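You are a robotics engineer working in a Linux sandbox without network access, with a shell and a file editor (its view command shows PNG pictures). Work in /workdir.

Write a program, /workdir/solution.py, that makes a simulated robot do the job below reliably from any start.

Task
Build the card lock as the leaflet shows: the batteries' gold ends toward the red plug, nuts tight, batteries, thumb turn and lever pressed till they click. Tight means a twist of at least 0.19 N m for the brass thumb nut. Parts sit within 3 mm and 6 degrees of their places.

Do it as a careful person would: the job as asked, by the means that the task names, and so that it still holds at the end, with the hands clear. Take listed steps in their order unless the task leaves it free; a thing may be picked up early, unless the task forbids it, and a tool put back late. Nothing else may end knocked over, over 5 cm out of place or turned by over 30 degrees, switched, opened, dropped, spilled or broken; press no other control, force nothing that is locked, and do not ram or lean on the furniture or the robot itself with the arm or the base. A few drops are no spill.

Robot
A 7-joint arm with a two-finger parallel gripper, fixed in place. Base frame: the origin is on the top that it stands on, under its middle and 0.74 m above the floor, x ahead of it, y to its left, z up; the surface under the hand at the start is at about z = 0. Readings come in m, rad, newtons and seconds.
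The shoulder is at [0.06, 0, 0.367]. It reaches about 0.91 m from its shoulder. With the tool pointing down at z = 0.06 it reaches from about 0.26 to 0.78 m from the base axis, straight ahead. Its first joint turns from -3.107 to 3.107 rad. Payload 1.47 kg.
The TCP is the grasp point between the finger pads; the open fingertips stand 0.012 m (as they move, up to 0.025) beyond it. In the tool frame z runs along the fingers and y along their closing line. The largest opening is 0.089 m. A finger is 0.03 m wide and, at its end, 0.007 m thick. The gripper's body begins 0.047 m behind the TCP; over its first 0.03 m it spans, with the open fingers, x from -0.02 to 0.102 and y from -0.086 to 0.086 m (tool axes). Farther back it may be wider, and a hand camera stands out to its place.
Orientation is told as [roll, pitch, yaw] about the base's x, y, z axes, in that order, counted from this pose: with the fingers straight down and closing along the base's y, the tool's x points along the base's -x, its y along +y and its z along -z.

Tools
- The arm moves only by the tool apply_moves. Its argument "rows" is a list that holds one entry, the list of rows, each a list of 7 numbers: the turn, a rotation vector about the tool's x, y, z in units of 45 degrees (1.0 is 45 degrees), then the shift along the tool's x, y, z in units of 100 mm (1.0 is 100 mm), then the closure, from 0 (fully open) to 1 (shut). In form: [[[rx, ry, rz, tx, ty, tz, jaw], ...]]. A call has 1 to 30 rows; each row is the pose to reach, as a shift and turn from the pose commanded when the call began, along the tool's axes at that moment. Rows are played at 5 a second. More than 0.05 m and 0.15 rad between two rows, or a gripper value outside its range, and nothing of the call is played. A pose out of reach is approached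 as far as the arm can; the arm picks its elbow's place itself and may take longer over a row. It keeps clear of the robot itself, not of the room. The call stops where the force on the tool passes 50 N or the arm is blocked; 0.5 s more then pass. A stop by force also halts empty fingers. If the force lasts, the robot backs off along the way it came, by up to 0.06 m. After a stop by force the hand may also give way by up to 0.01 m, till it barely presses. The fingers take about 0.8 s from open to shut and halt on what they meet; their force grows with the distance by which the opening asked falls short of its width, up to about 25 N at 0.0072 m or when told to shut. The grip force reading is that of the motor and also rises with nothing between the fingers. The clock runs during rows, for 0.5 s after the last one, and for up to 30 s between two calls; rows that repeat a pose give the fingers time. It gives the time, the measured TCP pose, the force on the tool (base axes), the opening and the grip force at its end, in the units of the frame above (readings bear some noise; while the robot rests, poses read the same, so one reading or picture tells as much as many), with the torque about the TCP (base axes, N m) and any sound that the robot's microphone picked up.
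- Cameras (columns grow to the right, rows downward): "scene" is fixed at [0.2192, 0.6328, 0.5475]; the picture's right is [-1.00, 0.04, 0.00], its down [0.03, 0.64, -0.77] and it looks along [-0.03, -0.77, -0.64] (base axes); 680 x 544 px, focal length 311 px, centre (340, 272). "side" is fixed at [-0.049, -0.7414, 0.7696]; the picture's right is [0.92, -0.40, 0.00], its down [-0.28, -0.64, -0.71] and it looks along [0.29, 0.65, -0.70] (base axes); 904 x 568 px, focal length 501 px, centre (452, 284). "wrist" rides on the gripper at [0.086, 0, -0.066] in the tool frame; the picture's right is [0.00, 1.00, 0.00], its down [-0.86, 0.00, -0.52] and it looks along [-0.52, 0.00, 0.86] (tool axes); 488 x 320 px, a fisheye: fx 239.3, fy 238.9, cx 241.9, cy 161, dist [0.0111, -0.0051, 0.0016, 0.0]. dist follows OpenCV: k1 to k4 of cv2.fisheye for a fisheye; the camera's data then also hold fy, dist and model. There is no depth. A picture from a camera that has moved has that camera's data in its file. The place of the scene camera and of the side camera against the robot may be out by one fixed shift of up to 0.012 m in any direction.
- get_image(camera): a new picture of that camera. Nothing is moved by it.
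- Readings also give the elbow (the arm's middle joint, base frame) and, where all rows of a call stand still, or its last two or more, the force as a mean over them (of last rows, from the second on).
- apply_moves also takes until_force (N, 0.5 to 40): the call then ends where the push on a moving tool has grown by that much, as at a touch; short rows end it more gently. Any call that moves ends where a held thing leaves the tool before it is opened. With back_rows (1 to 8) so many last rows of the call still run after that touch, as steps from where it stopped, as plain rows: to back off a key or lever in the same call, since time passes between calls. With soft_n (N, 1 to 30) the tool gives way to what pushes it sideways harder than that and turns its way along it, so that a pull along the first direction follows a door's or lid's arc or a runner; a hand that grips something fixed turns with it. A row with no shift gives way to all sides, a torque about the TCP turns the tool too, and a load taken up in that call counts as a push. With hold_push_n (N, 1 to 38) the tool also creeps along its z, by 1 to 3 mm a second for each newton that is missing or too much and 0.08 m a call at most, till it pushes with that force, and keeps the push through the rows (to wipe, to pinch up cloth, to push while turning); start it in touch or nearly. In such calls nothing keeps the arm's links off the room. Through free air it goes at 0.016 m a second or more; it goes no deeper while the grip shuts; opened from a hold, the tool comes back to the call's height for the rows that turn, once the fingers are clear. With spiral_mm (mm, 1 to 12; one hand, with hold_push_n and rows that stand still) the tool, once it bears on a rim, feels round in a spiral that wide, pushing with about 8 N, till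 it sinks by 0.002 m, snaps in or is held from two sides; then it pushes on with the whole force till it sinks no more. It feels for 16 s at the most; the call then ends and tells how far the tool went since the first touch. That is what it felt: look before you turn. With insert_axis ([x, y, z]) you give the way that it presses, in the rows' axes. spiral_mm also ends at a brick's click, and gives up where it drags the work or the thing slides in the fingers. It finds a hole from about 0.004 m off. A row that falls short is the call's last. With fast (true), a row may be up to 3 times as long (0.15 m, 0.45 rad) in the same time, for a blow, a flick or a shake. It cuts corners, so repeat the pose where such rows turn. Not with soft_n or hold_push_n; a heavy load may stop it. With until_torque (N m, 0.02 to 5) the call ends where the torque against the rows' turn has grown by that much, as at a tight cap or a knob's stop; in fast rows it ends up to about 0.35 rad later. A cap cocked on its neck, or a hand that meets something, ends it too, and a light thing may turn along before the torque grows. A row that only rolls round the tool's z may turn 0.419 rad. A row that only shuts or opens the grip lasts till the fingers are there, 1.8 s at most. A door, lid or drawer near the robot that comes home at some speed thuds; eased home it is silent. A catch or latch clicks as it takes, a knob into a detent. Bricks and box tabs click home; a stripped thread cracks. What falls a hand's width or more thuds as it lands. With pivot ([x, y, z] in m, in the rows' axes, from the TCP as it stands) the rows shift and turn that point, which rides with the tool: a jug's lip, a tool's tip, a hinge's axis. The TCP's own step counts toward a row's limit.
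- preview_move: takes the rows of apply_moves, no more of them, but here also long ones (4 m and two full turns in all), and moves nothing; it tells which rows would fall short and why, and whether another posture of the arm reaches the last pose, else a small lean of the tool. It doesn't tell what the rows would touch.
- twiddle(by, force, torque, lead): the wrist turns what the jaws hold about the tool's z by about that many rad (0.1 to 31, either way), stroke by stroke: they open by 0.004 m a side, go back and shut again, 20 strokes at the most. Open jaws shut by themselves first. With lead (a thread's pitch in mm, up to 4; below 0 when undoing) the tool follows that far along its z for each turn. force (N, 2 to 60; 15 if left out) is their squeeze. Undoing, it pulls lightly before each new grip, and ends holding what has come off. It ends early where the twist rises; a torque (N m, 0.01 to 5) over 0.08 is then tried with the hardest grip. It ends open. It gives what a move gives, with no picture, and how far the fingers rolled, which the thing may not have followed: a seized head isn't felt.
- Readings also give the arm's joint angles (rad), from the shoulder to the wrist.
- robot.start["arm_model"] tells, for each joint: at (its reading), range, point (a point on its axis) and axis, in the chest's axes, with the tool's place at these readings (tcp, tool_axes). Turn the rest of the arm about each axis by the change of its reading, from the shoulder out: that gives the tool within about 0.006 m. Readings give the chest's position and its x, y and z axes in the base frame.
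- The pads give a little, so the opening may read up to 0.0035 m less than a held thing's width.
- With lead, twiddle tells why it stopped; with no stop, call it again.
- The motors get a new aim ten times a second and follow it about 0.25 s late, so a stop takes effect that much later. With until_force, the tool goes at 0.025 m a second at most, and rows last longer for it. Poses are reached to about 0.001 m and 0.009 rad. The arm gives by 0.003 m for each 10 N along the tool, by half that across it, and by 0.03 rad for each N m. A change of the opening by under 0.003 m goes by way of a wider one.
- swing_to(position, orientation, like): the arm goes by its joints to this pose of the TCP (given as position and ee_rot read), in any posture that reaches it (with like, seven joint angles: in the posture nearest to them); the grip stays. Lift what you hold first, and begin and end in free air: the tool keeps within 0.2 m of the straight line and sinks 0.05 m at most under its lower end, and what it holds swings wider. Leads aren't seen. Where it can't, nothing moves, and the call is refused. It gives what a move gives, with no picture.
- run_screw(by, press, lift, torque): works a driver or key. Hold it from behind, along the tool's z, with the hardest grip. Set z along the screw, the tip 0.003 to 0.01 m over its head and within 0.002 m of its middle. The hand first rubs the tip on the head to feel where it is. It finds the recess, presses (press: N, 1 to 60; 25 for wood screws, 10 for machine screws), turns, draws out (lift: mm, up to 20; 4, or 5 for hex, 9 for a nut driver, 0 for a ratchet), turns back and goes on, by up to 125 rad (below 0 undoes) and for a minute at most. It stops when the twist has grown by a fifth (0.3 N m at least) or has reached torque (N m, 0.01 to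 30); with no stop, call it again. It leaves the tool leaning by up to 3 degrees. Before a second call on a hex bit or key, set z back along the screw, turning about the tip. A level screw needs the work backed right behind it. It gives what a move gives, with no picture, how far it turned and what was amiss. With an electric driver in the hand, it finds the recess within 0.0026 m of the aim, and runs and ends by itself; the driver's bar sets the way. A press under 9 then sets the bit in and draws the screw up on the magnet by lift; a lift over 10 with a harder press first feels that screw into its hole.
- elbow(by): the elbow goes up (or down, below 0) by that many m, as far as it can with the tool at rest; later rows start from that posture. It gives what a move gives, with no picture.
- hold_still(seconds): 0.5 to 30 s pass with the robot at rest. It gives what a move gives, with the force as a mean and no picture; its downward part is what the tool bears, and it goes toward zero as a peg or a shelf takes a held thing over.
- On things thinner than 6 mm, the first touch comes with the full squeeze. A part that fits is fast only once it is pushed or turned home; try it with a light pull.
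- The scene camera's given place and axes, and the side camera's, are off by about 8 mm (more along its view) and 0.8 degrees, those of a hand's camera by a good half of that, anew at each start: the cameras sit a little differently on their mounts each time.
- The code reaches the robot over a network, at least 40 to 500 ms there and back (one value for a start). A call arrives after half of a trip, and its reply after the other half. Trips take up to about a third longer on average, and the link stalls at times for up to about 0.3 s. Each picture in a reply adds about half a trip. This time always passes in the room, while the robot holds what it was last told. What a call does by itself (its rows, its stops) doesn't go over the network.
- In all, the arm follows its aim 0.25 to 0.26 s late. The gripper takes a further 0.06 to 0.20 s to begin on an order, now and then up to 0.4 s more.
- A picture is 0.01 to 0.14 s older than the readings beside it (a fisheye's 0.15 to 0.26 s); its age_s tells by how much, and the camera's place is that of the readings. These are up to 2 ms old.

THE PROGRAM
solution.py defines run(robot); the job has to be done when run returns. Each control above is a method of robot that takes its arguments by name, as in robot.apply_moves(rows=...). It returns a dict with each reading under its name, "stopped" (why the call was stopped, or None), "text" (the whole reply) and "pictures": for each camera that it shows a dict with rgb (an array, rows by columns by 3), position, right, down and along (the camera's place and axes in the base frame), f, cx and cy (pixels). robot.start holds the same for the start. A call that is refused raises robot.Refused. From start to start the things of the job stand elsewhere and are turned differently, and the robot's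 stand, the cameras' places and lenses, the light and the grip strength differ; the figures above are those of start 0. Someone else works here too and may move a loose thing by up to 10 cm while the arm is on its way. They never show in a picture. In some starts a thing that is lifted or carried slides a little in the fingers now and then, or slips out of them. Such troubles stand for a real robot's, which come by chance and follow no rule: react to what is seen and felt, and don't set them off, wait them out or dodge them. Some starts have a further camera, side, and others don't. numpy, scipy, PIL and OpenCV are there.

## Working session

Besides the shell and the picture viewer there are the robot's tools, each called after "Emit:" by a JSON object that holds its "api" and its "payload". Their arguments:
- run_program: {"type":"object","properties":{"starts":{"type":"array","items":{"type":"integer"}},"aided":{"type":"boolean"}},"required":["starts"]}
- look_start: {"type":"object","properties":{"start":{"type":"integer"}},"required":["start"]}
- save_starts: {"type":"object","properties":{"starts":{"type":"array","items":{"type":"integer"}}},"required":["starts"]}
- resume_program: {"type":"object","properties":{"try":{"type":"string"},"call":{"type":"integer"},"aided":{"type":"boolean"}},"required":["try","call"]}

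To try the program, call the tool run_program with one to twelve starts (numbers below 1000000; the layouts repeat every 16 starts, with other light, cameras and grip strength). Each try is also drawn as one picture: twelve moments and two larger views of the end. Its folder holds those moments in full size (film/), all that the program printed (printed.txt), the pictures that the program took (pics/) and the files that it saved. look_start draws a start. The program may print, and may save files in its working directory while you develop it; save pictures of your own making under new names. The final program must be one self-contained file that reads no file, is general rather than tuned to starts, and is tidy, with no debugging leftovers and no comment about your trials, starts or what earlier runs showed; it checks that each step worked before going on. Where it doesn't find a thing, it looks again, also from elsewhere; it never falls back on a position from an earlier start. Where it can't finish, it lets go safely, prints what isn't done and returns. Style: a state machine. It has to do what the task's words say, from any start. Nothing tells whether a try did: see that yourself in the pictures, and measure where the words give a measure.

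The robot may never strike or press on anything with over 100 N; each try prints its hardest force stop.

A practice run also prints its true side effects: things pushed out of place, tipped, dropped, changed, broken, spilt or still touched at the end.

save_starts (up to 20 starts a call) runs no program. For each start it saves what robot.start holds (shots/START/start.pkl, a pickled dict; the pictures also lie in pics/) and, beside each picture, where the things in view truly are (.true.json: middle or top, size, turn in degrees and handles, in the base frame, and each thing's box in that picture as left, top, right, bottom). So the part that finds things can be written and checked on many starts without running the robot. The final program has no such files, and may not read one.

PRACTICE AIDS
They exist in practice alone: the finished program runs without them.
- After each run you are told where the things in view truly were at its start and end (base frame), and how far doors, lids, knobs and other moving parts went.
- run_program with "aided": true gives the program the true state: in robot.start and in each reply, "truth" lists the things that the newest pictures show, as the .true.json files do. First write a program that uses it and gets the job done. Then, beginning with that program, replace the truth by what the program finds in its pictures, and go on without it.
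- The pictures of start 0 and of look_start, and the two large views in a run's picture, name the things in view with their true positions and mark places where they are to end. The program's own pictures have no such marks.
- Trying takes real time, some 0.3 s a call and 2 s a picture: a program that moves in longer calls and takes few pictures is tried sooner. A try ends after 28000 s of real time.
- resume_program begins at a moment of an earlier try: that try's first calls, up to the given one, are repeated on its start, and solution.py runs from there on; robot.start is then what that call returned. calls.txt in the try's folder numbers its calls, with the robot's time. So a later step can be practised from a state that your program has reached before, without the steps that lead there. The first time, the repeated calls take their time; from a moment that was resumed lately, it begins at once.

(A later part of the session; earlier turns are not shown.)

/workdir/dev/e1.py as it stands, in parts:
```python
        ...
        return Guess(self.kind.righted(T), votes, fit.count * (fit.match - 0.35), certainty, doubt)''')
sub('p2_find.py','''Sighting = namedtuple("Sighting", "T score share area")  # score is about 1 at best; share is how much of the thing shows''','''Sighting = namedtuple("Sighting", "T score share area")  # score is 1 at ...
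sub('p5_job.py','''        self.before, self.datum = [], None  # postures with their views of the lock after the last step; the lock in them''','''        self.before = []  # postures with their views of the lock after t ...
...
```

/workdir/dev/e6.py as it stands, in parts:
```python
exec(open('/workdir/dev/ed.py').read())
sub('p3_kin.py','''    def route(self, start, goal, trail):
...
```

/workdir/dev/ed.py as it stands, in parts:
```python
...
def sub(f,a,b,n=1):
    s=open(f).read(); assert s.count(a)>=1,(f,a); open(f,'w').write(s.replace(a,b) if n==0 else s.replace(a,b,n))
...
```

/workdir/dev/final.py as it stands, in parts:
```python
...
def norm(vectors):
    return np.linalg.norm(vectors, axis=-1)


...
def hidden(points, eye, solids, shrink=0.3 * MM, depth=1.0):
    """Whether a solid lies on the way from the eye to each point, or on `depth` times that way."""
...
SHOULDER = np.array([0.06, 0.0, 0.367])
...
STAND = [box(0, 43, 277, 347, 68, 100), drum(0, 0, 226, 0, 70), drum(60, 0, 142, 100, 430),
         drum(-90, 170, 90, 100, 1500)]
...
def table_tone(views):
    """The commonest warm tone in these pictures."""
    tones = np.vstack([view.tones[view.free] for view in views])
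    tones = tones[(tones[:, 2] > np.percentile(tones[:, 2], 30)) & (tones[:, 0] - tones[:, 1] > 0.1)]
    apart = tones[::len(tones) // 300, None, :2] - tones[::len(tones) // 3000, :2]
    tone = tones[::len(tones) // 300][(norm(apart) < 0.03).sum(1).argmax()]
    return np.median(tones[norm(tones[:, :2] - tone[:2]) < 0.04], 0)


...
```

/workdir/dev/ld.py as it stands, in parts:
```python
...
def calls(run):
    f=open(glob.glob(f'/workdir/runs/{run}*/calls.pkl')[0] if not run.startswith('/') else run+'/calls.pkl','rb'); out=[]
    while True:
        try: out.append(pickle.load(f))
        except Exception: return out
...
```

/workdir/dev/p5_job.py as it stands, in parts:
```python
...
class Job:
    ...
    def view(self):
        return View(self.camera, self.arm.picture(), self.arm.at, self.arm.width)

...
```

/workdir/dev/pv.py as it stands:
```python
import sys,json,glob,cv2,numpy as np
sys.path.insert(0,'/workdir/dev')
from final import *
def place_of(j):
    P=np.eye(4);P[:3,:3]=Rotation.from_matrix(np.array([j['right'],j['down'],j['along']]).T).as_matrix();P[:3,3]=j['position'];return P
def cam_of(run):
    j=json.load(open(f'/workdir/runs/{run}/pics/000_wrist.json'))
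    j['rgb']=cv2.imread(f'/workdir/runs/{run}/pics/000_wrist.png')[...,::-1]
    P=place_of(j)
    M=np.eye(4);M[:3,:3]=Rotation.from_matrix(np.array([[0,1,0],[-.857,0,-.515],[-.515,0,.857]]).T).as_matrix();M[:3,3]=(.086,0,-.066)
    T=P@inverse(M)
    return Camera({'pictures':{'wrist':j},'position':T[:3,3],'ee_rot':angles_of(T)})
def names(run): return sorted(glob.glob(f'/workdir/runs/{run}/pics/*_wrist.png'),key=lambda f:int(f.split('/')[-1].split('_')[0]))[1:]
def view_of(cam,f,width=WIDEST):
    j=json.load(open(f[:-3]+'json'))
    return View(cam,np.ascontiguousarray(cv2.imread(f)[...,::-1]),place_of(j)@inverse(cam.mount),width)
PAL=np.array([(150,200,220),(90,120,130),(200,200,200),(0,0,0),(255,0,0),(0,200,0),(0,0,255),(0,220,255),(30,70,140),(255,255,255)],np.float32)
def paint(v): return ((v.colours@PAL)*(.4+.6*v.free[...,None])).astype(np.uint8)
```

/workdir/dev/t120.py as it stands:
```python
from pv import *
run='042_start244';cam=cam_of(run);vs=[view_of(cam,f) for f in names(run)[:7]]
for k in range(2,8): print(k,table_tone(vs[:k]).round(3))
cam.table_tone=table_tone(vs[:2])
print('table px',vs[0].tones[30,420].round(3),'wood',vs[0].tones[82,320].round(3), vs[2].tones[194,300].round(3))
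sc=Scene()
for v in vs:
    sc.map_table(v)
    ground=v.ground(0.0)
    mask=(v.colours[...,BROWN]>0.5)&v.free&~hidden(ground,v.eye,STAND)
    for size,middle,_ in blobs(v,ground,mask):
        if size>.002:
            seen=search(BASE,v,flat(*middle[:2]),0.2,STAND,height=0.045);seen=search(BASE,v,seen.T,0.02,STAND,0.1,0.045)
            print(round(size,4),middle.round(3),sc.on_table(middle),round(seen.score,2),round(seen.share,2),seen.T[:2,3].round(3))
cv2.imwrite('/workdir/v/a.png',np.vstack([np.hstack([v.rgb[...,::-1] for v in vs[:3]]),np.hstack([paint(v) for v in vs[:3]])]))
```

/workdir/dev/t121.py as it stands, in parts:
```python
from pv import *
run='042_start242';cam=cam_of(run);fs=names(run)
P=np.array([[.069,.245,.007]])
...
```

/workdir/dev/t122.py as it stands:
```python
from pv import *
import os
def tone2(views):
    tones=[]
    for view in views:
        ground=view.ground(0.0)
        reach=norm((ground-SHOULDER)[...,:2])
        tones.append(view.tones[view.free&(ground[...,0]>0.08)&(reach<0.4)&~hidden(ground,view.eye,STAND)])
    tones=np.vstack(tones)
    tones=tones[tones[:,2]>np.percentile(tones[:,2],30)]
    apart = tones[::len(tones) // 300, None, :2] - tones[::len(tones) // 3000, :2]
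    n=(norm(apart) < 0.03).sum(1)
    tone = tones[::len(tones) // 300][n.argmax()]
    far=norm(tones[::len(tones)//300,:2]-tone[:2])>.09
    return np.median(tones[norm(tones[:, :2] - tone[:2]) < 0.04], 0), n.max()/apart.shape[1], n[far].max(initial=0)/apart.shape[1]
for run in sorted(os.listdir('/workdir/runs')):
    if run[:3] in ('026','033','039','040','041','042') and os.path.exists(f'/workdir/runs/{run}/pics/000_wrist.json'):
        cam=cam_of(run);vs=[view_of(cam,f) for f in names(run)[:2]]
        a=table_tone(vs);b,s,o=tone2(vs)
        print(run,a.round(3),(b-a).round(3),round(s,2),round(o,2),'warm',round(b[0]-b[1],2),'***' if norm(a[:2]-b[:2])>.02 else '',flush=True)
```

Emit:
{"api": "resume_program", "payload": {"try": "042_start245", "call": 258}}

```text
start 245: the program ran to its end; ended at 478 s after 12 calls; force stops 0; side effects: kl cell2 is still touched; picture: runs/045_start245/film.png
truly, at the start (base frame, m): square spindle middle [0.236, -0.36, 0.027], turned -90.0 degrees; brass cam middle [0.504, -0.398, 0.006], turned 23.0 degrees; motor unit middle [0.088, -0.524, 0.009], turned -66.0 degrees; reader board middle [0.507, 0.335, 0.007], turned 168.0 degrees; battery holder middle [0.237, 0.31, 0.009], turned 96.0 degrees; lock cover middle [0.407, -0.137, 0.014], turned 81.0 degrees; blue battery middle [0.243, 0.144, 0.007], turned -22.0 degrees; blue battery middle [0.151, 0.237, 0.007], turned 137.0 degrees; blue battery middle [0.465, 0.225, 0.007], turned -124.0 degrees; blue battery middle [0.162, -0.129, 0.007], turned 29.0 degrees; brass thumb nut middle [0.425, 0.096, 0.007], turned 128.0 degrees; brass thumb nut middle [0.348, -0.615, 0.007], turned -97.0 degrees; thumb turn middle [0.099, -0.261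, 0.014], turned -66.0 degrees; lever handle middle [0.219, -0.444, 0.02], turned -74.0 degrees; leaflet middle [0.587, -0.069, 0.133], turned -90.0 degrees
truly, at the end (base frame, m): square spindle middle [0.276, -0.2, 0.07], turned -90.0 degrees; brass cam middle [0.276, -0.2, 0.064], turned -1.0 degrees; motor unit middle [0.275, -0.149, 0.056], turned -90.0 degrees; reader board middle [0.276, -0.108, 0.059], turned -90.0 degrees; battery holder middle [0.277, -0.025, 0.056], turned -90.0 degrees; lock cover middle [0.407, -0.137, 0.014], turned 81.0 degrees; blue battery middle [0.243, 0.144, 0.007], turned -22.0 degrees; blue battery middle [0.151, 0.237, 0.007], turned 137.0 degrees; blue battery middle [0.262, 0.002, 0.058], turned -90.0 degrees; blue battery middle [0.162, -0.129, 0.007], turned 29.0 degrees; brass thumb nut middle [0.425, 0.096, 0.007], turned 128.0 degrees; brass thumb nut middle [0.348, -0.615, 0.007], turned -97.0 degrees; thumb turn middle [0.099, -0.261, 0.014], turned -66.0 degrees; lever handle middle [0.219, -0.444, 0.02], turned -74.0 degrees; leaflet middle [0.587, -0.069, 0.133], turned -90.0 degrees
463.0 [0.2621, 0.001, 0.0891] [-0.4, 0.1, 3.7] snap stopped in row 14: the force o 1, the hardest at 78 N
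0 [0.2613, 0.0012, 0.0891] [0.0, 0.0, 6.0] None None
1 [0.2614, 0.0012, 0.0891] [-0.8, -0.2, 6.4] None None
2 [0.2614, 0.0012, 0.0891] [-1.0, -0.2, 6.4] None None
3 [0.2617, 0.0012, 0.0888] [-1.4, 1.2, 11.3] None None
4 [0.2621, 0.0012, 0.0886] [-1.1, -1.4, 11.8] None None
5 [0.2626, 0.0012, 0.0885] [-0.7, -2.2, 17.0] None None
6 [0.2626, 0.0012, 0.0886] [-2.2, -1.6, 20.6] None None
7 [0.2627, 0.0013, 0.0887] [-3.2, -3.0, 22.9] None None
8 [0.2629, 0.0012, 0.0886] [-6.7, -2.1, 30.2] None None
9 [0.263, 0.0012, 0.0886] [-3.8, -1.2, 23.8] None None
10 [0.2634, 0.0012, 0.0886] [-9.4, -2.5, 41.0] None None
```

```bash
cd /workdir; cat > solution.py <<'E'
def run(robot):
    print({k: robot.start.get(k) for k in ("time", "position", "ft_force", "stopped", "stops so far", "grip_width")})
E
sed -n 50,90p runs/042_start245/calls.txt | tr '\n' ';'
```

```text
50 93.9 s swing_to;51 95.8 s swing_to;52 97.0 s hold_still;53 97.3 s get_image;54 100.5 s apply_moves;55 103.8 s swing_to;56 106.7 s swing_to;57 109.5 s swing_to;58 110.8 s hold_still;59 111.0 s get_image;60 113.7 s apply_moves;61 115.5 s apply_moves;62 116.7 s hold_still;63 116.9 s get_image;64 119.7 s apply_moves;65 121.3 s apply_moves;66 123.3 s apply_moves;67 124.9 s apply_moves;68 126.4 s apply_moves;69 129.1 s swing_to;70 131.0 s swing_to;71 132.2 s hold_still;72 132.5 s get_image;73 134.9 s apply_moves;74 136.3 s apply_moves;75 137.5 s apply_moves;76 138.4 s apply_moves;77 139.6 s apply_moves;78 146.3 s apply_moves;79 147.6 s apply_moves;80 148.7 s apply_moves;81 149.9 s apply_moves;82 151.0 s apply_moves;83 152.2 s apply_moves;84 153.3 s apply_moves;85 154.5 s apply_moves;86 156.2 s apply_moves;87 158.0 s hold_still;88 160.9 s apply_moves;89 162.7 s apply_moves;90 164.7 s swing_to;
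```

Emit:
{"api": "resume_program", "payload": {"try": "042_start245", "call": 90}}

```text
start 245: the program ran to its end; ended at 165 s after 0 calls; force stops 0; side effects: none; picture: runs/046_start245/film.png
truly, at the start (base frame, m): square spindle middle [0.236, -0.36, 0.027], turned -90.0 degrees; brass cam middle [0.504, -0.398, 0.006], turned 23.0 degrees; motor unit middle [0.088, -0.524, 0.009], turned -66.0 degrees; reader board middle [0.507, 0.335, 0.007], turned 168.0 degrees; battery holder middle [0.237, 0.31, 0.009], turned 96.0 degrees; lock cover middle [0.407, -0.137, 0.014], turned 81.0 degrees; blue battery middle [0.243, 0.144, 0.007], turned -22.0 degrees; blue battery middle [0.151, 0.237, 0.007], turned 137.0 degrees; blue battery middle [0.465, 0.225, 0.007], turned -124.0 degrees; blue battery middle [0.162, -0.129, 0.007], turned 29.0 degrees; brass thumb nut middle [0.425, 0.096, 0.007], turned 128.0 degrees; brass thumb nut middle [0.348, -0.615, 0.007], turned -97.0 degrees; thumb turn middle [0.099, -0.261, 0.014], turned -66.0 degrees; lever handle middle [0.219, -0.444, 0.02], turned -74.0 degrees; leaflet middle [0.587, -0.069, 0.133], turned -90.0 degrees
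truly, at the end (base frame, m): square spindle middle [0.236, -0.36, 0.027], turned -90.0 degrees; brass cam middle [0.504, -0.398, 0.006], turned 23.0 degrees; motor unit middle [0.275, -0.149, 0.056], turned -90.0 degrees; reader board middle [0.507, 0.335, 0.007], turned 168.0 degrees; battery holder middle [0.237, 0.31, 0.009], turned 96.0 degrees; lock cover middle [0.407, -0.137, 0.014], turned 81.0 degrees; blue battery middle [0.243, 0.144, 0.007], turned -22.0 degrees; blue battery middle [0.151, 0.237, 0.007], turned 137.0 degrees; blue battery middle [0.465, 0.225, 0.007], turned -124.0 degrees; blue battery middle [0.162, -0.129, 0.007], turned 29.0 degrees; brass thumb nut middle [0.425, 0.096, 0.007], turned 128.0 degrees; brass thumb nut middle [0.348, -0.615, 0.007], turned -97.0 degrees; thumb turn middle [0.099, -0.261, 0.014], turned -66.0 degrees; lever handle middle [0.219, -0.444, 0.02], turned -74.0 degrees; leaflet middle [0.587, -0.069, 0.133], turned -90.0 degrees
{'time': 164.7, 'position': [0.3011, -0.1118, 0.1973], 'ft_force': [0.0, -0.4, 0.4], 'stopped': None, 'stops so far': None, 'grip_width': 0.0886}
```

```bash
cd /workdir; cat solution.py | head -3
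```

```text
def run(robot):
    print({k: robot.start.get(k) for k in ("time", "position", "ft_force", "stopped", "stops so far", "grip_width")})
```

Emit:
{"api": "resume_program", "payload": {"try": "042_start245", "call": 219}}

```text
start 245: the program ran to its end; ended at 391 s after 0 calls; force stops 1, the hardest at 78 N; side effects: kl holder is still touched; picture: runs/047_start245/film.png
truly, at the start (base frame, m): square spindle middle [0.236, -0.36, 0.027], turned -90.0 degrees; brass cam middle [0.504, -0.398, 0.006], turned 23.0 degrees; motor unit middle [0.088, -0.524, 0.009], turned -66.0 degrees; reader board middle [0.507, 0.335, 0.007], turned 168.0 degrees; battery holder middle [0.237, 0.31, 0.009], turned 96.0 degrees; lock cover middle [0.407, -0.137, 0.014], turned 81.0 degrees; blue battery middle [0.243, 0.144, 0.007], turned -22.0 degrees; blue battery middle [0.151, 0.237, 0.007], turned 137.0 degrees; blue battery middle [0.465, 0.225, 0.007], turned -124.0 degrees; blue battery middle [0.162, -0.129, 0.007], turned 29.0 degrees; brass thumb nut middle [0.425, 0.096, 0.007], turned 128.0 degrees; brass thumb nut middle [0.348, -0.615, 0.007], turned -97.0 degrees; thumb turn middle [0.099, -0.261, 0.014], turned -66.0 degrees; lever handle middle [0.219, -0.444, 0.02], turned -74.0 degrees; leaflet middle [0.587, -0.069, 0.133], turned -90.0 degrees
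truly, at the end (base frame, m): square spindle middle [0.276, -0.2, 0.07], turned -90.0 degrees; brass cam middle [0.276, -0.2, 0.064], turned -1.0 degrees; motor unit middle [0.275, -0.149, 0.056], turned -90.0 degrees; reader board middle [0.276, -0.108, 0.059], turned -90.0 degrees; battery holder middle [0.276, -0.025, 0.058], turned -90.0 degrees; lock cover middle [0.407, -0.137, 0.014], turned 81.0 degrees; blue battery middle [0.243, 0.144, 0.007], turned -22.0 degrees; blue battery middle [0.151, 0.237, 0.007], turned 137.0 degrees; blue battery middle [0.465, 0.225, 0.007], turned -124.0 degrees; blue battery middle [0.162, -0.129, 0.007], turned 29.0 degrees; brass thumb nut middle [0.425, 0.096, 0.007], turned 128.0 degrees; brass thumb nut middle [0.348, -0.615, 0.007], turned -97.0 degrees; thumb turn middle [0.099, -0.261, 0.014], turned -66.0 degrees; lever handle middle [0.219, -0.444, 0.02], turned -74.0 degrees; leaflet middle [0.587, -0.069, 0.133], turned -90.0 degrees
{'time': 391.4, 'position': [0.2771, -0.0248, 0.0716], 'ft_force': [0.2, -1.1, -0.9], 'stopped': 'stopped in row 10: the force on the tool passed its limit at 78 N (the readings are from after the stop); the commanded pose is now the measured one', 'stops so far': '1, the hardest at 78 N', 'grip_width': 0.0522}
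```

```bash
cd /workdir; sed -n 1,177p dev/p1_parts.py | grep -n -i "grip\|Step(" | cut -c1-170; grep -h -A7 "insert battery holder" runs/039*/log.txt runs/041*/log.txt | grep TOUCH | cut -c1-100 | head -30; sed -n 104,116p runs/033_start100/log.txt | cut -c1-150
```

```text
8:Grip = namedtuple("Grip", "x y yaw width tips gap cost", defaults=(6, 0.0))
12:    """A sort of thing: what it looks like, the room it takes, how often its shape repeats in a turn, its grips.
15:    def __init__(self, name, looks, hull, repeats=1, grips=(), count=1, twins=(), rolls=1):
17:        self.repeats, self.grips, self.count = repeats, grips, count
88:    return [Grip(0, 0, yaw, width, tips) for yaw in np.arange(12) * PI / 12]
117:    [box(0, 0, 26, 42, 0, 18.5)], 2, [Grip(0, 0, 0, 41.6, 5), Grip(0, 0, PI / 2, 26, 7.5, 6, 0.2)])
120:    [Grip(0, 0, yaw, 8, 24, 10) for yaw in (0, PI / 2)], rolls=2)
129:    [Grip(0, 0, PI / 2, 16, 8.5), Grip(0, 0, 0, 18, 8.5, 6, 0.1)])
136:    [Grip(0, 0, 0, 52, 1.5)])
141:    [Grip(0, 0, 0, 14, 4.5), Grip(0, 0, 0, 14, 4.5, 3, 0.5)], 4, rolls=72)
147:    [box(0, 0, 312, 60, 0, 27)], 1, [Grip(x, 0, 0, 60, 9, 5, abs(x) / 40) for x in (0, -15, 15)])
155:    [drum(0, 0, 22, 0, 15.5), box(0, 0, 9, 32, 15.5, 28.5)], 2, [Grip(0, 0, PI / 2, 9, 16.5, 8)])
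161:    [Grip(0, y, PI / 2, 16, 21, 8, abs(y - 40) / 40) for y in (40, 32, 55)],
169:STEPS = ([Step(MOTOR, flat(0.05, 0, 0.047), 0.039, leeway=0.0016), Step(SPINDLE, flat(0.1, 0, 0.047), 0.011),
170:          Step(CAM, flat(0.1, 0, 0.058), 0.035), Step(BOARD, flat(0.008, 0, 0.052), 0.008),
171:          Step(HOLDER, flat(-0.074, 0, 0.047), 0.009)]
172:         + [Step(BATTERY, flat(-0.074 + x, y, 0.0507), 0.0135, 0.0047, "press")
174:         + [Step(COVER, flat(0, 0, 0.047), 0.046, leeway=0.00045)]
175:         + [Step(NUT, flat(x, 0, 0.074), 0.0155, 0.0065, "thread") for x in pair(0.143)]
176:         + [Step(THUMB_TURN, flat(0.05, 0, 0.074), 0.014, 0.001, "push"),
177:            Step(LEVER, flat(0.1, 0, 0.074), 0.019, 0.001, "push")])
    #212 t361 z71.3 F[ 1. -0. -0.] w51.8 d[0.  0.3 0.1] r[-0.  4.  3.] TOUCH 
    #344 t706 z71.9 F[-0. -0. -1.] w51.8 d[0.6 0.2 0.7] r[-4. -2. -3.] TOUCH 
    #232 t405 z78.8 F[ 0. -0. -1.] w52.0 d[ 0.3 -0.9  7.9] r[ 0.  2. -6.] TOUCH 
    #235 t408 z79.5 F[ 0.  0. -1.] w52.0 d[0.9 0.1 8.6] r[-0.  2.  3.] TOUCH 
    #238 t412 z78.0 F[-3. -3. -3.] w52.0 d[-1.1  0.8  7.1] r[-1.  2.  2.] TOUCH 
    #220 t360 z69.6 F[ 1.  3. -3.] w52.0 d[-0.3 -0.4 -1.5] r[ 0. -2.  3.] TOUCH 
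    #223 t364 z68.2 F[0. 1. 3.] w60.6 TOUCH 
    #234 t444 z70.6 F[-0. -1.  1.] w52.1 d[ 0.1 -0.2  0. ] r[-0. -0. -0.] TOUCH 
    #241 t402 z70.4 F[-0.  0.  1.] w52.4 d[-0.2 -0.5  0.2] r[-4.  2.  1.] TOUCH 
    #217 t376 z72.4 F[ 1. -0. -0.] w50.5 d[ 0.8 -0.4  1.1] r[ 5. -0. -0.] TOUCH 
    #559 t1098 z70.9 F[1. 2. 5.] w52.1 d[-0.9 -0.4  0.2] r[ 0. -4.  3.] TOUCH 
    #209 t375 z70.9 F[0. 0. 1.] w52.1 d[-0.   0.1  0.7] r[ 4. -2. -4.] TOUCH 
    #209 t354 z70.7 F[-0.  0.  2.] w51.9 d[-0.3 -0.2  0.1] r[ 2. -2.  0.] TOUCH 
    #219 t440 z71.0 F[-0.  0. -1.] w52.0 d[ 0.4 -0.2  0. ] r[2. 0. 0.] TOUCH 
    #353 t610 z71.5 F[ 0.  1. -0.] w51.4 d[0.1 0.4 0.4] r[ 7. -2. -4.] TOUCH 
    #254 t426 z71.1 F[ 1. -0.  0.] w51.8 d[ 0.3  0.2 -0. ] r[-2.  0. -2.] TOUCH 
    #244 t371 z73.5 F[ 0.  1. -0.] w51.9 d[-0.2  0.5  3.5] r[ 0.  2. -4.] TOUCH 
    #500 t880 z70.9 F[-2.  1. 10.] w51.7 d[-0.2  0.5  0.1] r[ 4. -0. -0.] TOUCH 
    #424 t734 z70.1 F[ 1.  0. -0.] w52.2 d[-0.5  0.9 -0.1] r[-3. -0.  1.] TOUCH 
    #276 t443 z71.0 F[-0. -1. -0.] w52.2 d[ 0.2  0.6 -0.1] r[2. 1. 0.] TOUCH 
    #236 t450 z70.7 F[ 0.  0. -0.] w52.0 d[ 0.1 -0.2  0.2] r[-3.  0. -1.] TOUCH 
    #259 t457 z71.6 F[ 1. -0.  0.] w52.3 d[ 0.1 -0.5  1.4] r[-1.  0. -0.] TOUCH 
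    #209 t354 z71.1 F[ 1. -1.  0.] w52.1 d[0.2 0.  0.2] r[ 0. -7.  0.] TOUCH 
    #394 t764 z70.6 F[-1.  0.  1.] w52.2 d[-0.4 -0.5 -0. ] r[-0. -2. -4.] TOUCH 
    #214 t365 z69.7 F[0. 0. 2.] w52.1 d[-0.   0.9  0. ] r[ 2. -2. -3.] TOUCH 
    #270 t466 z71.1 F[-0. -1.  0.] w51.9 d[-0.2 -0.3  0.4] r[-5. -1. -1.] TOUCH 
    #324 t633 z71.2 F[ 1. -1.  0.] w52.1 d[0.5 0.1 0.5] r[ 3. -2.  7.] TOUCH 
#267 choose battery holder t447 r606
#269 approach battery holder t454 r610
#277 take battery holder t464 r623
#280 bring battery holder t469 r630
#283 align battery holder t476 r643
    inhand [0.2 0.3 1. ] tilt 0
#285 lower battery holder t477 r646
#287 insert battery holder t480 r650
    #288 t482 z72.3 F[-1.  0.  0.] w51.0 d[0.6 0.3 1. ] r[-0. -0.  0.] stopped in row 8: the force on the tool passed its limit at 50 N (the readings 
#288 release battery holder t482 r653
    #289 t483 z71.9 F[-0. -0. -0.] w60.3 d[0.1 0.7 0.6] r[2. 0. 2.]  
    #290 t485 z71.9 F[ 0. -0. -1.] w60.3  
    #291 t486 z81.3 F[-0. -1.  0.] w60.3  
```

```bash
cd /workdir && cat > solution.py <<'E'
def run(robot):
    print({k: robot.start.get(k) for k in ("time", "position", "ft_force", "stopped", "stops so far", "grip_width")})
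    for k in range(22):
        r = robot.apply_moves(rows=[[[0, 0, 0, 0, 0, 0.015 if k < 5 else 0.005, 1.0]] * 3])
        print(k, r["position"], r["ft_force"], r["grip_width"], r.get("heard"), r["stopped"])
        if r["ft_force"][2] > 30 or r["stopped"]:
            break
E
cd dev && python3 - <<'E'
exec(open('/workdir/dev/ed.py').read())
sub('p2_find.py','''    """The commonest warm tone in these pictures."""
    tones = np.vstack([view.tones[view.free] for view in views])
    tones = tones[(tones[:, 2] > np.percentile(tones[:, 2], 30)) & (tones[:, 0] - tones[:, 1] > 0.1)]
    apart = tones[::len(tones) // 300, None, :2] - tones[::len(tones) // 3000, :2]
    tone = tones[::len(tones) // 300][(norm(apart) < 0.03).sum(1).argmax()]
''','''    """The tone that is commonest on the ground just ahead of the robot."""
    def is_ahead(view):
        ground = view.ground(0.0)[view.free]
        return (ground[:, 0] > 0.08) & (norm((ground - SHOULDER)[:, :2]) < 0.4) & ~hidden(ground, view.eye, STAND)

    tones = np.vstack([view.tones[view.free] for view in views])
    is_lit = tones[:, 2] > np.percentile(tones[:, 2], 30)
    tones, ahead = tones[is_lit], tones[is_lit & np.concatenate([is_ahead(view) for view in views]), :2]
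    apart = ahead[::len(ahead) // 300, None] - ahead[::len(ahead) // 3000]
    tone = ahead[::len(ahead) // 300][(norm(apart) < 0.03).sum(1).argmax()]
''')
sub('p2_find.py','norm(tones[:, :2] - tone[:2]) < 0.04','norm(tones[:, :2] - tone) < 0.04')
E
cat p0_head.py p1_shapes.py p1_parts.py p3_kin.py p2_view.py p2_fit.py p2_find.py p2_scene.py p2_stray.py p3_plan.py p4_arm.py p5_job.py > final.py
(python3 t120.py > t120.txt 2>&1; python3 t122.py > t122b.txt 2>&1) &
sleep 1
```

```text
(no output)
```

Emit:
{"api": "resume_program", "payload": {"try": "042_start245", "call": 218}}

```text
start 245: the program ran to its end; ended at 404 s after 11 calls; force stops 1, the hardest at 83 N; side effects: kl holder is still touched; picture: runs/048_start245/film.png
truly, at the start (base frame, m): square spindle middle [0.236, -0.36, 0.027], turned -90.0 degrees; brass cam middle [0.504, -0.398, 0.006], turned 23.0 degrees; motor unit middle [0.088, -0.524, 0.009], turned -66.0 degrees; reader board middle [0.507, 0.335, 0.007], turned 168.0 degrees; battery holder middle [0.237, 0.31, 0.009], turned 96.0 degrees; lock cover middle [0.407, -0.137, 0.014], turned 81.0 degrees; blue battery middle [0.243, 0.144, 0.007], turned -22.0 degrees; blue battery middle [0.151, 0.237, 0.007], turned 137.0 degrees; blue battery middle [0.465, 0.225, 0.007], turned -124.0 degrees; blue battery middle [0.162, -0.129, 0.007], turned 29.0 degrees; brass thumb nut middle [0.425, 0.096, 0.007], turned 128.0 degrees; brass thumb nut middle [0.348, -0.615, 0.007], turned -97.0 degrees; thumb turn middle [0.099, -0.261, 0.014], turned -66.0 degrees; lever handle middle [0.219, -0.444, 0.02], turned -74.0 degrees; leaflet middle [0.587, -0.069, 0.133], turned -90.0 degrees
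truly, at the end (base frame, m): square spindle middle [0.276, -0.2, 0.07], turned -90.0 degrees; brass cam middle [0.276, -0.2, 0.064], turned -1.0 degrees; motor unit middle [0.275, -0.149, 0.056], turned -90.0 degrees; reader board middle [0.276, -0.108, 0.059], turned -90.0 degrees; battery holder middle [0.277, -0.026, 0.056], turned -90.0 degrees; lock cover middle [0.407, -0.137, 0.014], turned 81.0 degrees; blue battery middle [0.243, 0.144, 0.007], turned -22.0 degrees; blue battery middle [0.151, 0.237, 0.007], turned 137.0 degrees; blue battery middle [0.465, 0.225, 0.007], turned -124.0 degrees; blue battery middle [0.162, -0.129, 0.007], turned 29.0 degrees; brass thumb nut middle [0.425, 0.096, 0.007], turned 128.0 degrees; brass thumb nut middle [0.348, -0.615, 0.007], turned -97.0 degrees; thumb turn middle [0.099, -0.261, 0.014], turned -66.0 degrees; lever handle middle [0.219, -0.444, 0.02], turned -74.0 degrees; leaflet middle [0.587, -0.069, 0.133], turned -90.0 degrees
{'time': 388.2, 'position': [0.2764, -0.0259, 0.0815], 'ft_force': [0.0, -0.4, 0.1], 'stopped': None, 'stops so far': None, 'grip_width': 0.0518}
0 [0.2763, -0.0257, 0.0805] [-0.4, -0.9, 0.1] 0.0518 None None
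1 [0.2756, -0.0249, 0.0796] [0.4, 0.4, -0.5] 0.0518 None None
2 [0.2755, -0.0251, 0.0775] [0.5, -0.5, 0.1] 0.0518 None None
3 [0.2762, -0.026, 0.0762] [0.4, -0.2, 0.4] 0.0518 None None
4 [0.2757, -0.0251, 0.0748] [0.2, 0.1, -0.4] 0.0518 None None
5 [0.2757, -0.0251, 0.0748] [0.8, 1.3, -0.9] 0.0518 None None
6 [0.2756, -0.0257, 0.0731] [-0.1, 0.1, -0.2] 0.0518 None None
7 [0.2757, -0.0258, 0.0731] [-0.2, -0.7, -0.3] 0.0518 None None
8 [0.2757, -0.0258, 0.0731] [0.3, -0.7, -0.5] 0.0518 None None
9 [0.276, -0.0256, 0.0724] [0.3, 0.5, -0.5] 0.0518 None None
10 [0.2787, -0.025, 0.0688] [-8.2, -0.7, 46.4] 0.0571 None stopped in row 3: the force on the tool passed its limit at 83 N (the readings are from after the stop); the commanded pose is now the measured one
```

```bash
cd /workdir/dev && cat t120.txt; grep -c . t122b.txt; grep '\*\*\*\|Error' t122b.txt; grep start244 t122b.txt
```

```text
2 [-0.103 -0.116  4.881]
3 [-0.103 -0.116  4.876]
4 [-0.103 -0.116  4.883]
5 [-0.102 -0.117  4.897]
6 [-0.103 -0.117  4.884]
7 [-0.103 -0.117  4.88 ]
table px [-0.103 -0.113  4.89 ] wood [-0.026 -0.051  4.305] [-0.241  0.164  4.362]
0.0145 [ 0.277 -0.169  0.   ] True 0.75 1.0 [ 0.28  -0.153]
0.0104 [0.36  0.141 0.   ] True 0.49 0.89 [ 0.28  -0.083]
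0.01 [0.358 0.142 0.   ] True 0.05 1.0 [ 0.554 -0.081]
0.0086 [ 0.269 -0.019  0.   ] True 0.78 0.49 [ 0.278 -0.144]
0.0052 [ 0.314 -0.276  0.   ] True 0.77 0.51 [ 0.279 -0.147]
0.0101 [0.359 0.142 0.   ] True 0.4 0.98 [ 0.279 -0.078]
0.0166 [ 0.282 -0.13   0.   ] True 0.8 0.98 [ 0.278 -0.15 ]
0.0163 [ 0.273 -0.178  0.   ] True 0.96 0.62 [ 0.28  -0.154]
0.0021 [ 0.546 -0.106 -0.   ] True 0.18 0.74 [ 0.651 -0.073]
0.0079 [ 0.362  0.153 -0.   ] True 0.06 0.77 [ 0.582 -0.058]
0.0048 [ 0.241 -0.06  -0.   ] True 0.8 0.15 [ 0.275 -0.145]
0.0096 [ 0.305 -0.145 -0.   ] True 0.59 0.96 [ 0.281 -0.149]
0.0042 [ 0.201 -0.103 -0.   ] True 0.6 0.96 [ 0.28  -0.152]
0.0098 [0.357 0.141 0.   ] True 0.15 0.61 [ 0.281 -0.039]
0.0107 [ 0.253 -0.033  0.   ] True 0.82 0.37 [ 0.279 -0.145]
72
042_start244 [-0.103 -0.116  4.881] [-0.001  0.006 -0.048] 0.65 0.07 warm 0.01 
```

View /workdir/v/a.png

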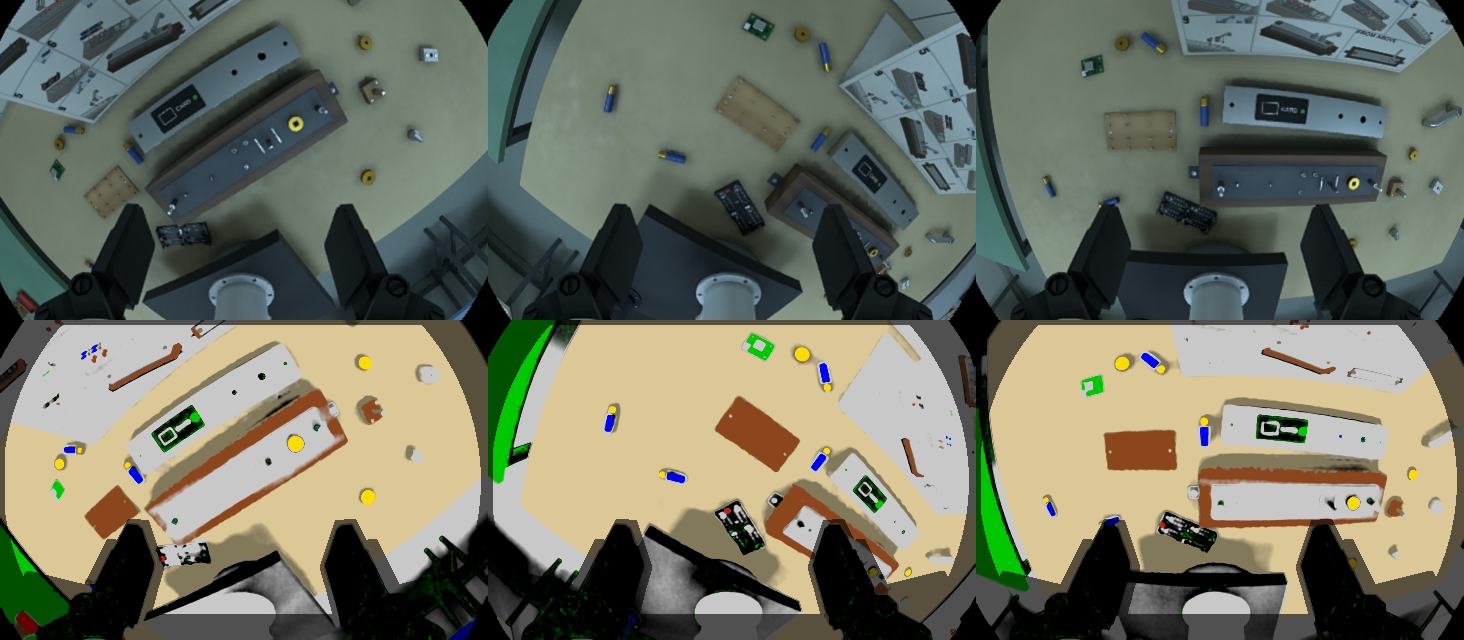

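```bash
cd /workdir; cat > solution.py <<'E'
def run(robot):
    def go(z, jaw, n=3, **k):
        r = robot.apply_moves(rows=[[[0, 0, 0, 0, 0, z * 10 * min(i + 1, n) / n, jaw] for i in range(n + 1)]], **k)
        print(r["position"], r["ft_force"], r["grip_width"], r.get("heard"), r["stopped"], r.get("stops so far"))
        return r
    go(0.0075, 1.0, 5, until_force=4.5)
    go(0, 1 - 0.060 / 0.0887, 1)
    robot.hold_still(seconds=1.0)
    for k in range(12):
        r = go(0.0005, 1 - 0.060 / 0.0887, 1)
        if r["stopped"] or r["ft_force"][2] > 12:
            break
    go(-0.05, 1 - 0.060 / 0.0887, 8)
E
```

```text
(no output)
```

Emit:
{"api": "resume_program", "payload": {"try": "042_start245", "call": 218}}

```text
start 245: the program ran to its end; ended at 411 s after 16 calls; force stops 0; side effects: none; picture: runs/049_start245/film.png
truly, at the start (base frame, m): square spindle middle [0.236, -0.36, 0.027], turned -90.0 degrees; brass cam middle [0.504, -0.398, 0.006], turned 23.0 degrees; motor unit middle [0.088, -0.524, 0.009], turned -66.0 degrees; reader board middle [0.507, 0.335, 0.007], turned 168.0 degrees; battery holder middle [0.237, 0.31, 0.009], turned 96.0 degrees; lock cover middle [0.407, -0.137, 0.014], turned 81.0 degrees; blue battery middle [0.243, 0.144, 0.007], turned -22.0 degrees; blue battery middle [0.151, 0.237, 0.007], turned 137.0 degrees; blue battery middle [0.465, 0.225, 0.007], turned -124.0 degrees; blue battery middle [0.162, -0.129, 0.007], turned 29.0 degrees; brass thumb nut middle [0.425, 0.096, 0.007], turned 128.0 degrees; brass thumb nut middle [0.348, -0.615, 0.007], turned -97.0 degrees; thumb turn middle [0.099, -0.261, 0.014], turned -66.0 degrees; lever handle middle [0.219, -0.444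, 0.02], turned -74.0 degrees; leaflet middle [0.587, -0.069, 0.133], turned -90.0 degrees
truly, at the end (base frame, m): square spindle middle [0.276, -0.2, 0.07], turned -90.0 degrees; brass cam middle [0.276, -0.2, 0.064], turned -1.0 degrees; motor unit middle [0.275, -0.149, 0.056], turned -90.0 degrees; reader board middle [0.276, -0.108, 0.059], turned -90.0 degrees; battery holder middle [0.276, -0.026, 0.056], turned -90.0 degrees; lock cover middle [0.407, -0.137, 0.014], turned 81.0 degrees; blue battery middle [0.243, 0.144, 0.007], turned -22.0 degrees; blue battery middle [0.151, 0.237, 0.007], turned 137.0 degrees; blue battery middle [0.465, 0.225, 0.007], turned -124.0 degrees; blue battery middle [0.162, -0.129, 0.007], turned 29.0 degrees; brass thumb nut middle [0.425, 0.096, 0.007], turned 128.0 degrees; brass thumb nut middle [0.348, -0.615, 0.007], turned -97.0 degrees; thumb turn middle [0.099, -0.261, 0.014], turned -66.0 degrees; lever handle middle [0.219, -0.444, 0.02], turned -74.0 degrees; leaflet middle [0.587, -0.069, 0.133], turned -90.0 degrees
[0.2768, -0.0251, 0.0745] [-0.4, -0.9, 0.1] 0.0518 None None None
[0.2767, -0.0251, 0.0744] [0.0, 0.1, -0.7] 0.06 None None None
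[0.2767, -0.0251, 0.0745] [0.3, 0.2, -0.2] 0.06 None None None
[0.2767, -0.0251, 0.0745] [-0.6, -0.7, 0.2] 0.06 None None None
[0.2766, -0.0253, 0.0738] [0.4, -0.2, 0.7] 0.06 None None None
[0.2764, -0.0253, 0.0733] [-0.4, -0.1, -0.1] 0.06 None None None
[0.2765, -0.0252, 0.0724] [0.4, 1.2, -0.6] 0.06 None None None
[0.2765, -0.0251, 0.0716] [-0.7, -1.1, -0.1] 0.06 None None None
[0.2767, -0.0251, 0.0716] [-0.2, -0.1, -0.1] 0.06 None None None
[0.2763, -0.025, 0.0705] [0.4, 0.0, -0.3] 0.06 None None None
[0.2764, -0.0251, 0.07] [-0.1, 0.0, -0.1] 0.06 None None None
[0.2763, -0.0252, 0.07] [0.4, 0.0, 0.0] 0.06 None None None
[0.2763, -0.0252, 0.07] [0.6, -0.1, 0.0] 0.06 None None None
[0.2765, -0.0251, 0.069] [0.0, -0.4, -0.2] 0.06 None None None
[0.2764, -0.0246, 0.119] [-0.2, -0.4, 0.2] 0.06 None None None
```

```bash
cd /workdir/dev && sed -n 163,177p p1_parts.py; grep -n "def spots_in_reach" -A12 p*.py | cut -c1-150; cat > t123.py <<'E'
from pv import *
run='042_start242';fs=names(run)
rows=[l.split() for l in open(f'/workdir/runs/{run}/calls.txt')]
g=[int(r[0]) for r in rows if r[3]=='get_image']
print([x for x in g if 270<x<345])
ims=[]
for w in [x for x in g if 283<x<325][:12]:
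    im=cv2.imread(fs[g.index(w)]);cv2.putText(im,str(w),(60,310),0,.7,(0,255,255),2);ims.append(im)
ims+=[ims[0]*0]*(12-len(ims))
cv2.imwrite('/workdir/v/a.png',np.vstack([np.hstack(ims[i:i+3]) for i in range(0,12,3)]))
E
python3 t123.py
```

```text
# The leaflet's steps: a part, its seat on the lock, how far above the seat it first meets the lock (rise) and comes to
# rest (rest), and how it is made fast from there. A part with play on its seat has to be centred to within `leeway`;
# the thumb turn's catch only holds if the cover's hole is centred on the tail pin.
Step = namedtuple("Step", "kind seat rise rest fastening leeway", defaults=(0.0, None, None))
TAIL_PIN = np.array([0.05, 0, 0.047])
STEPS = ([Step(MOTOR, flat(0.05, 0, 0.047), 0.039, leeway=0.0016), Step(SPINDLE, flat(0.1, 0, 0.047), 0.011),
          Step(CAM, flat(0.1, 0, 0.058), 0.035), Step(BOARD, flat(0.008, 0, 0.052), 0.008),
          Step(HOLDER, flat(-0.074, 0, 0.047), 0.009)]
         + [Step(BATTERY, flat(-0.074 + x, y, 0.0507), 0.0135, 0.0047, "press")
            for x in pair(0.027) for y in pair(0.015)]
         + [Step(COVER, flat(0, 0, 0.047), 0.046, leeway=0.00045)]
         + [Step(NUT, flat(x, 0, 0.074), 0.0155, 0.0065, "thread") for x in pair(0.143)]
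         + [Step(THUMB_TURN, flat(0.05, 0, 0.074), 0.014, 0.001, "push"),
            Step(LEVER, flat(0.1, 0, 0.074), 0.019, 0.001, "push")])
p3_plan.py:230:def spots_in_reach():
p3_plan.py-231-    """A grid of the places on the table where a part could be fetched."""
p3_plan.py-232-    spots = level_grid(SHOULDER, 0.005, 0.025, 32).reshape(-1, 3)
p3_plan.py-233-    return spots[(norm(spots - SHOULDER) < 0.88) & (spots[:, 0] > -0.35) & (STAND[1].distance(spots) > 0.005)]
[272, 275, 278, 281, 285, 288, 292, 296, 306, 309, 312, 315, 318, 321, 324, 327, 330, 333, 338, 343]
```

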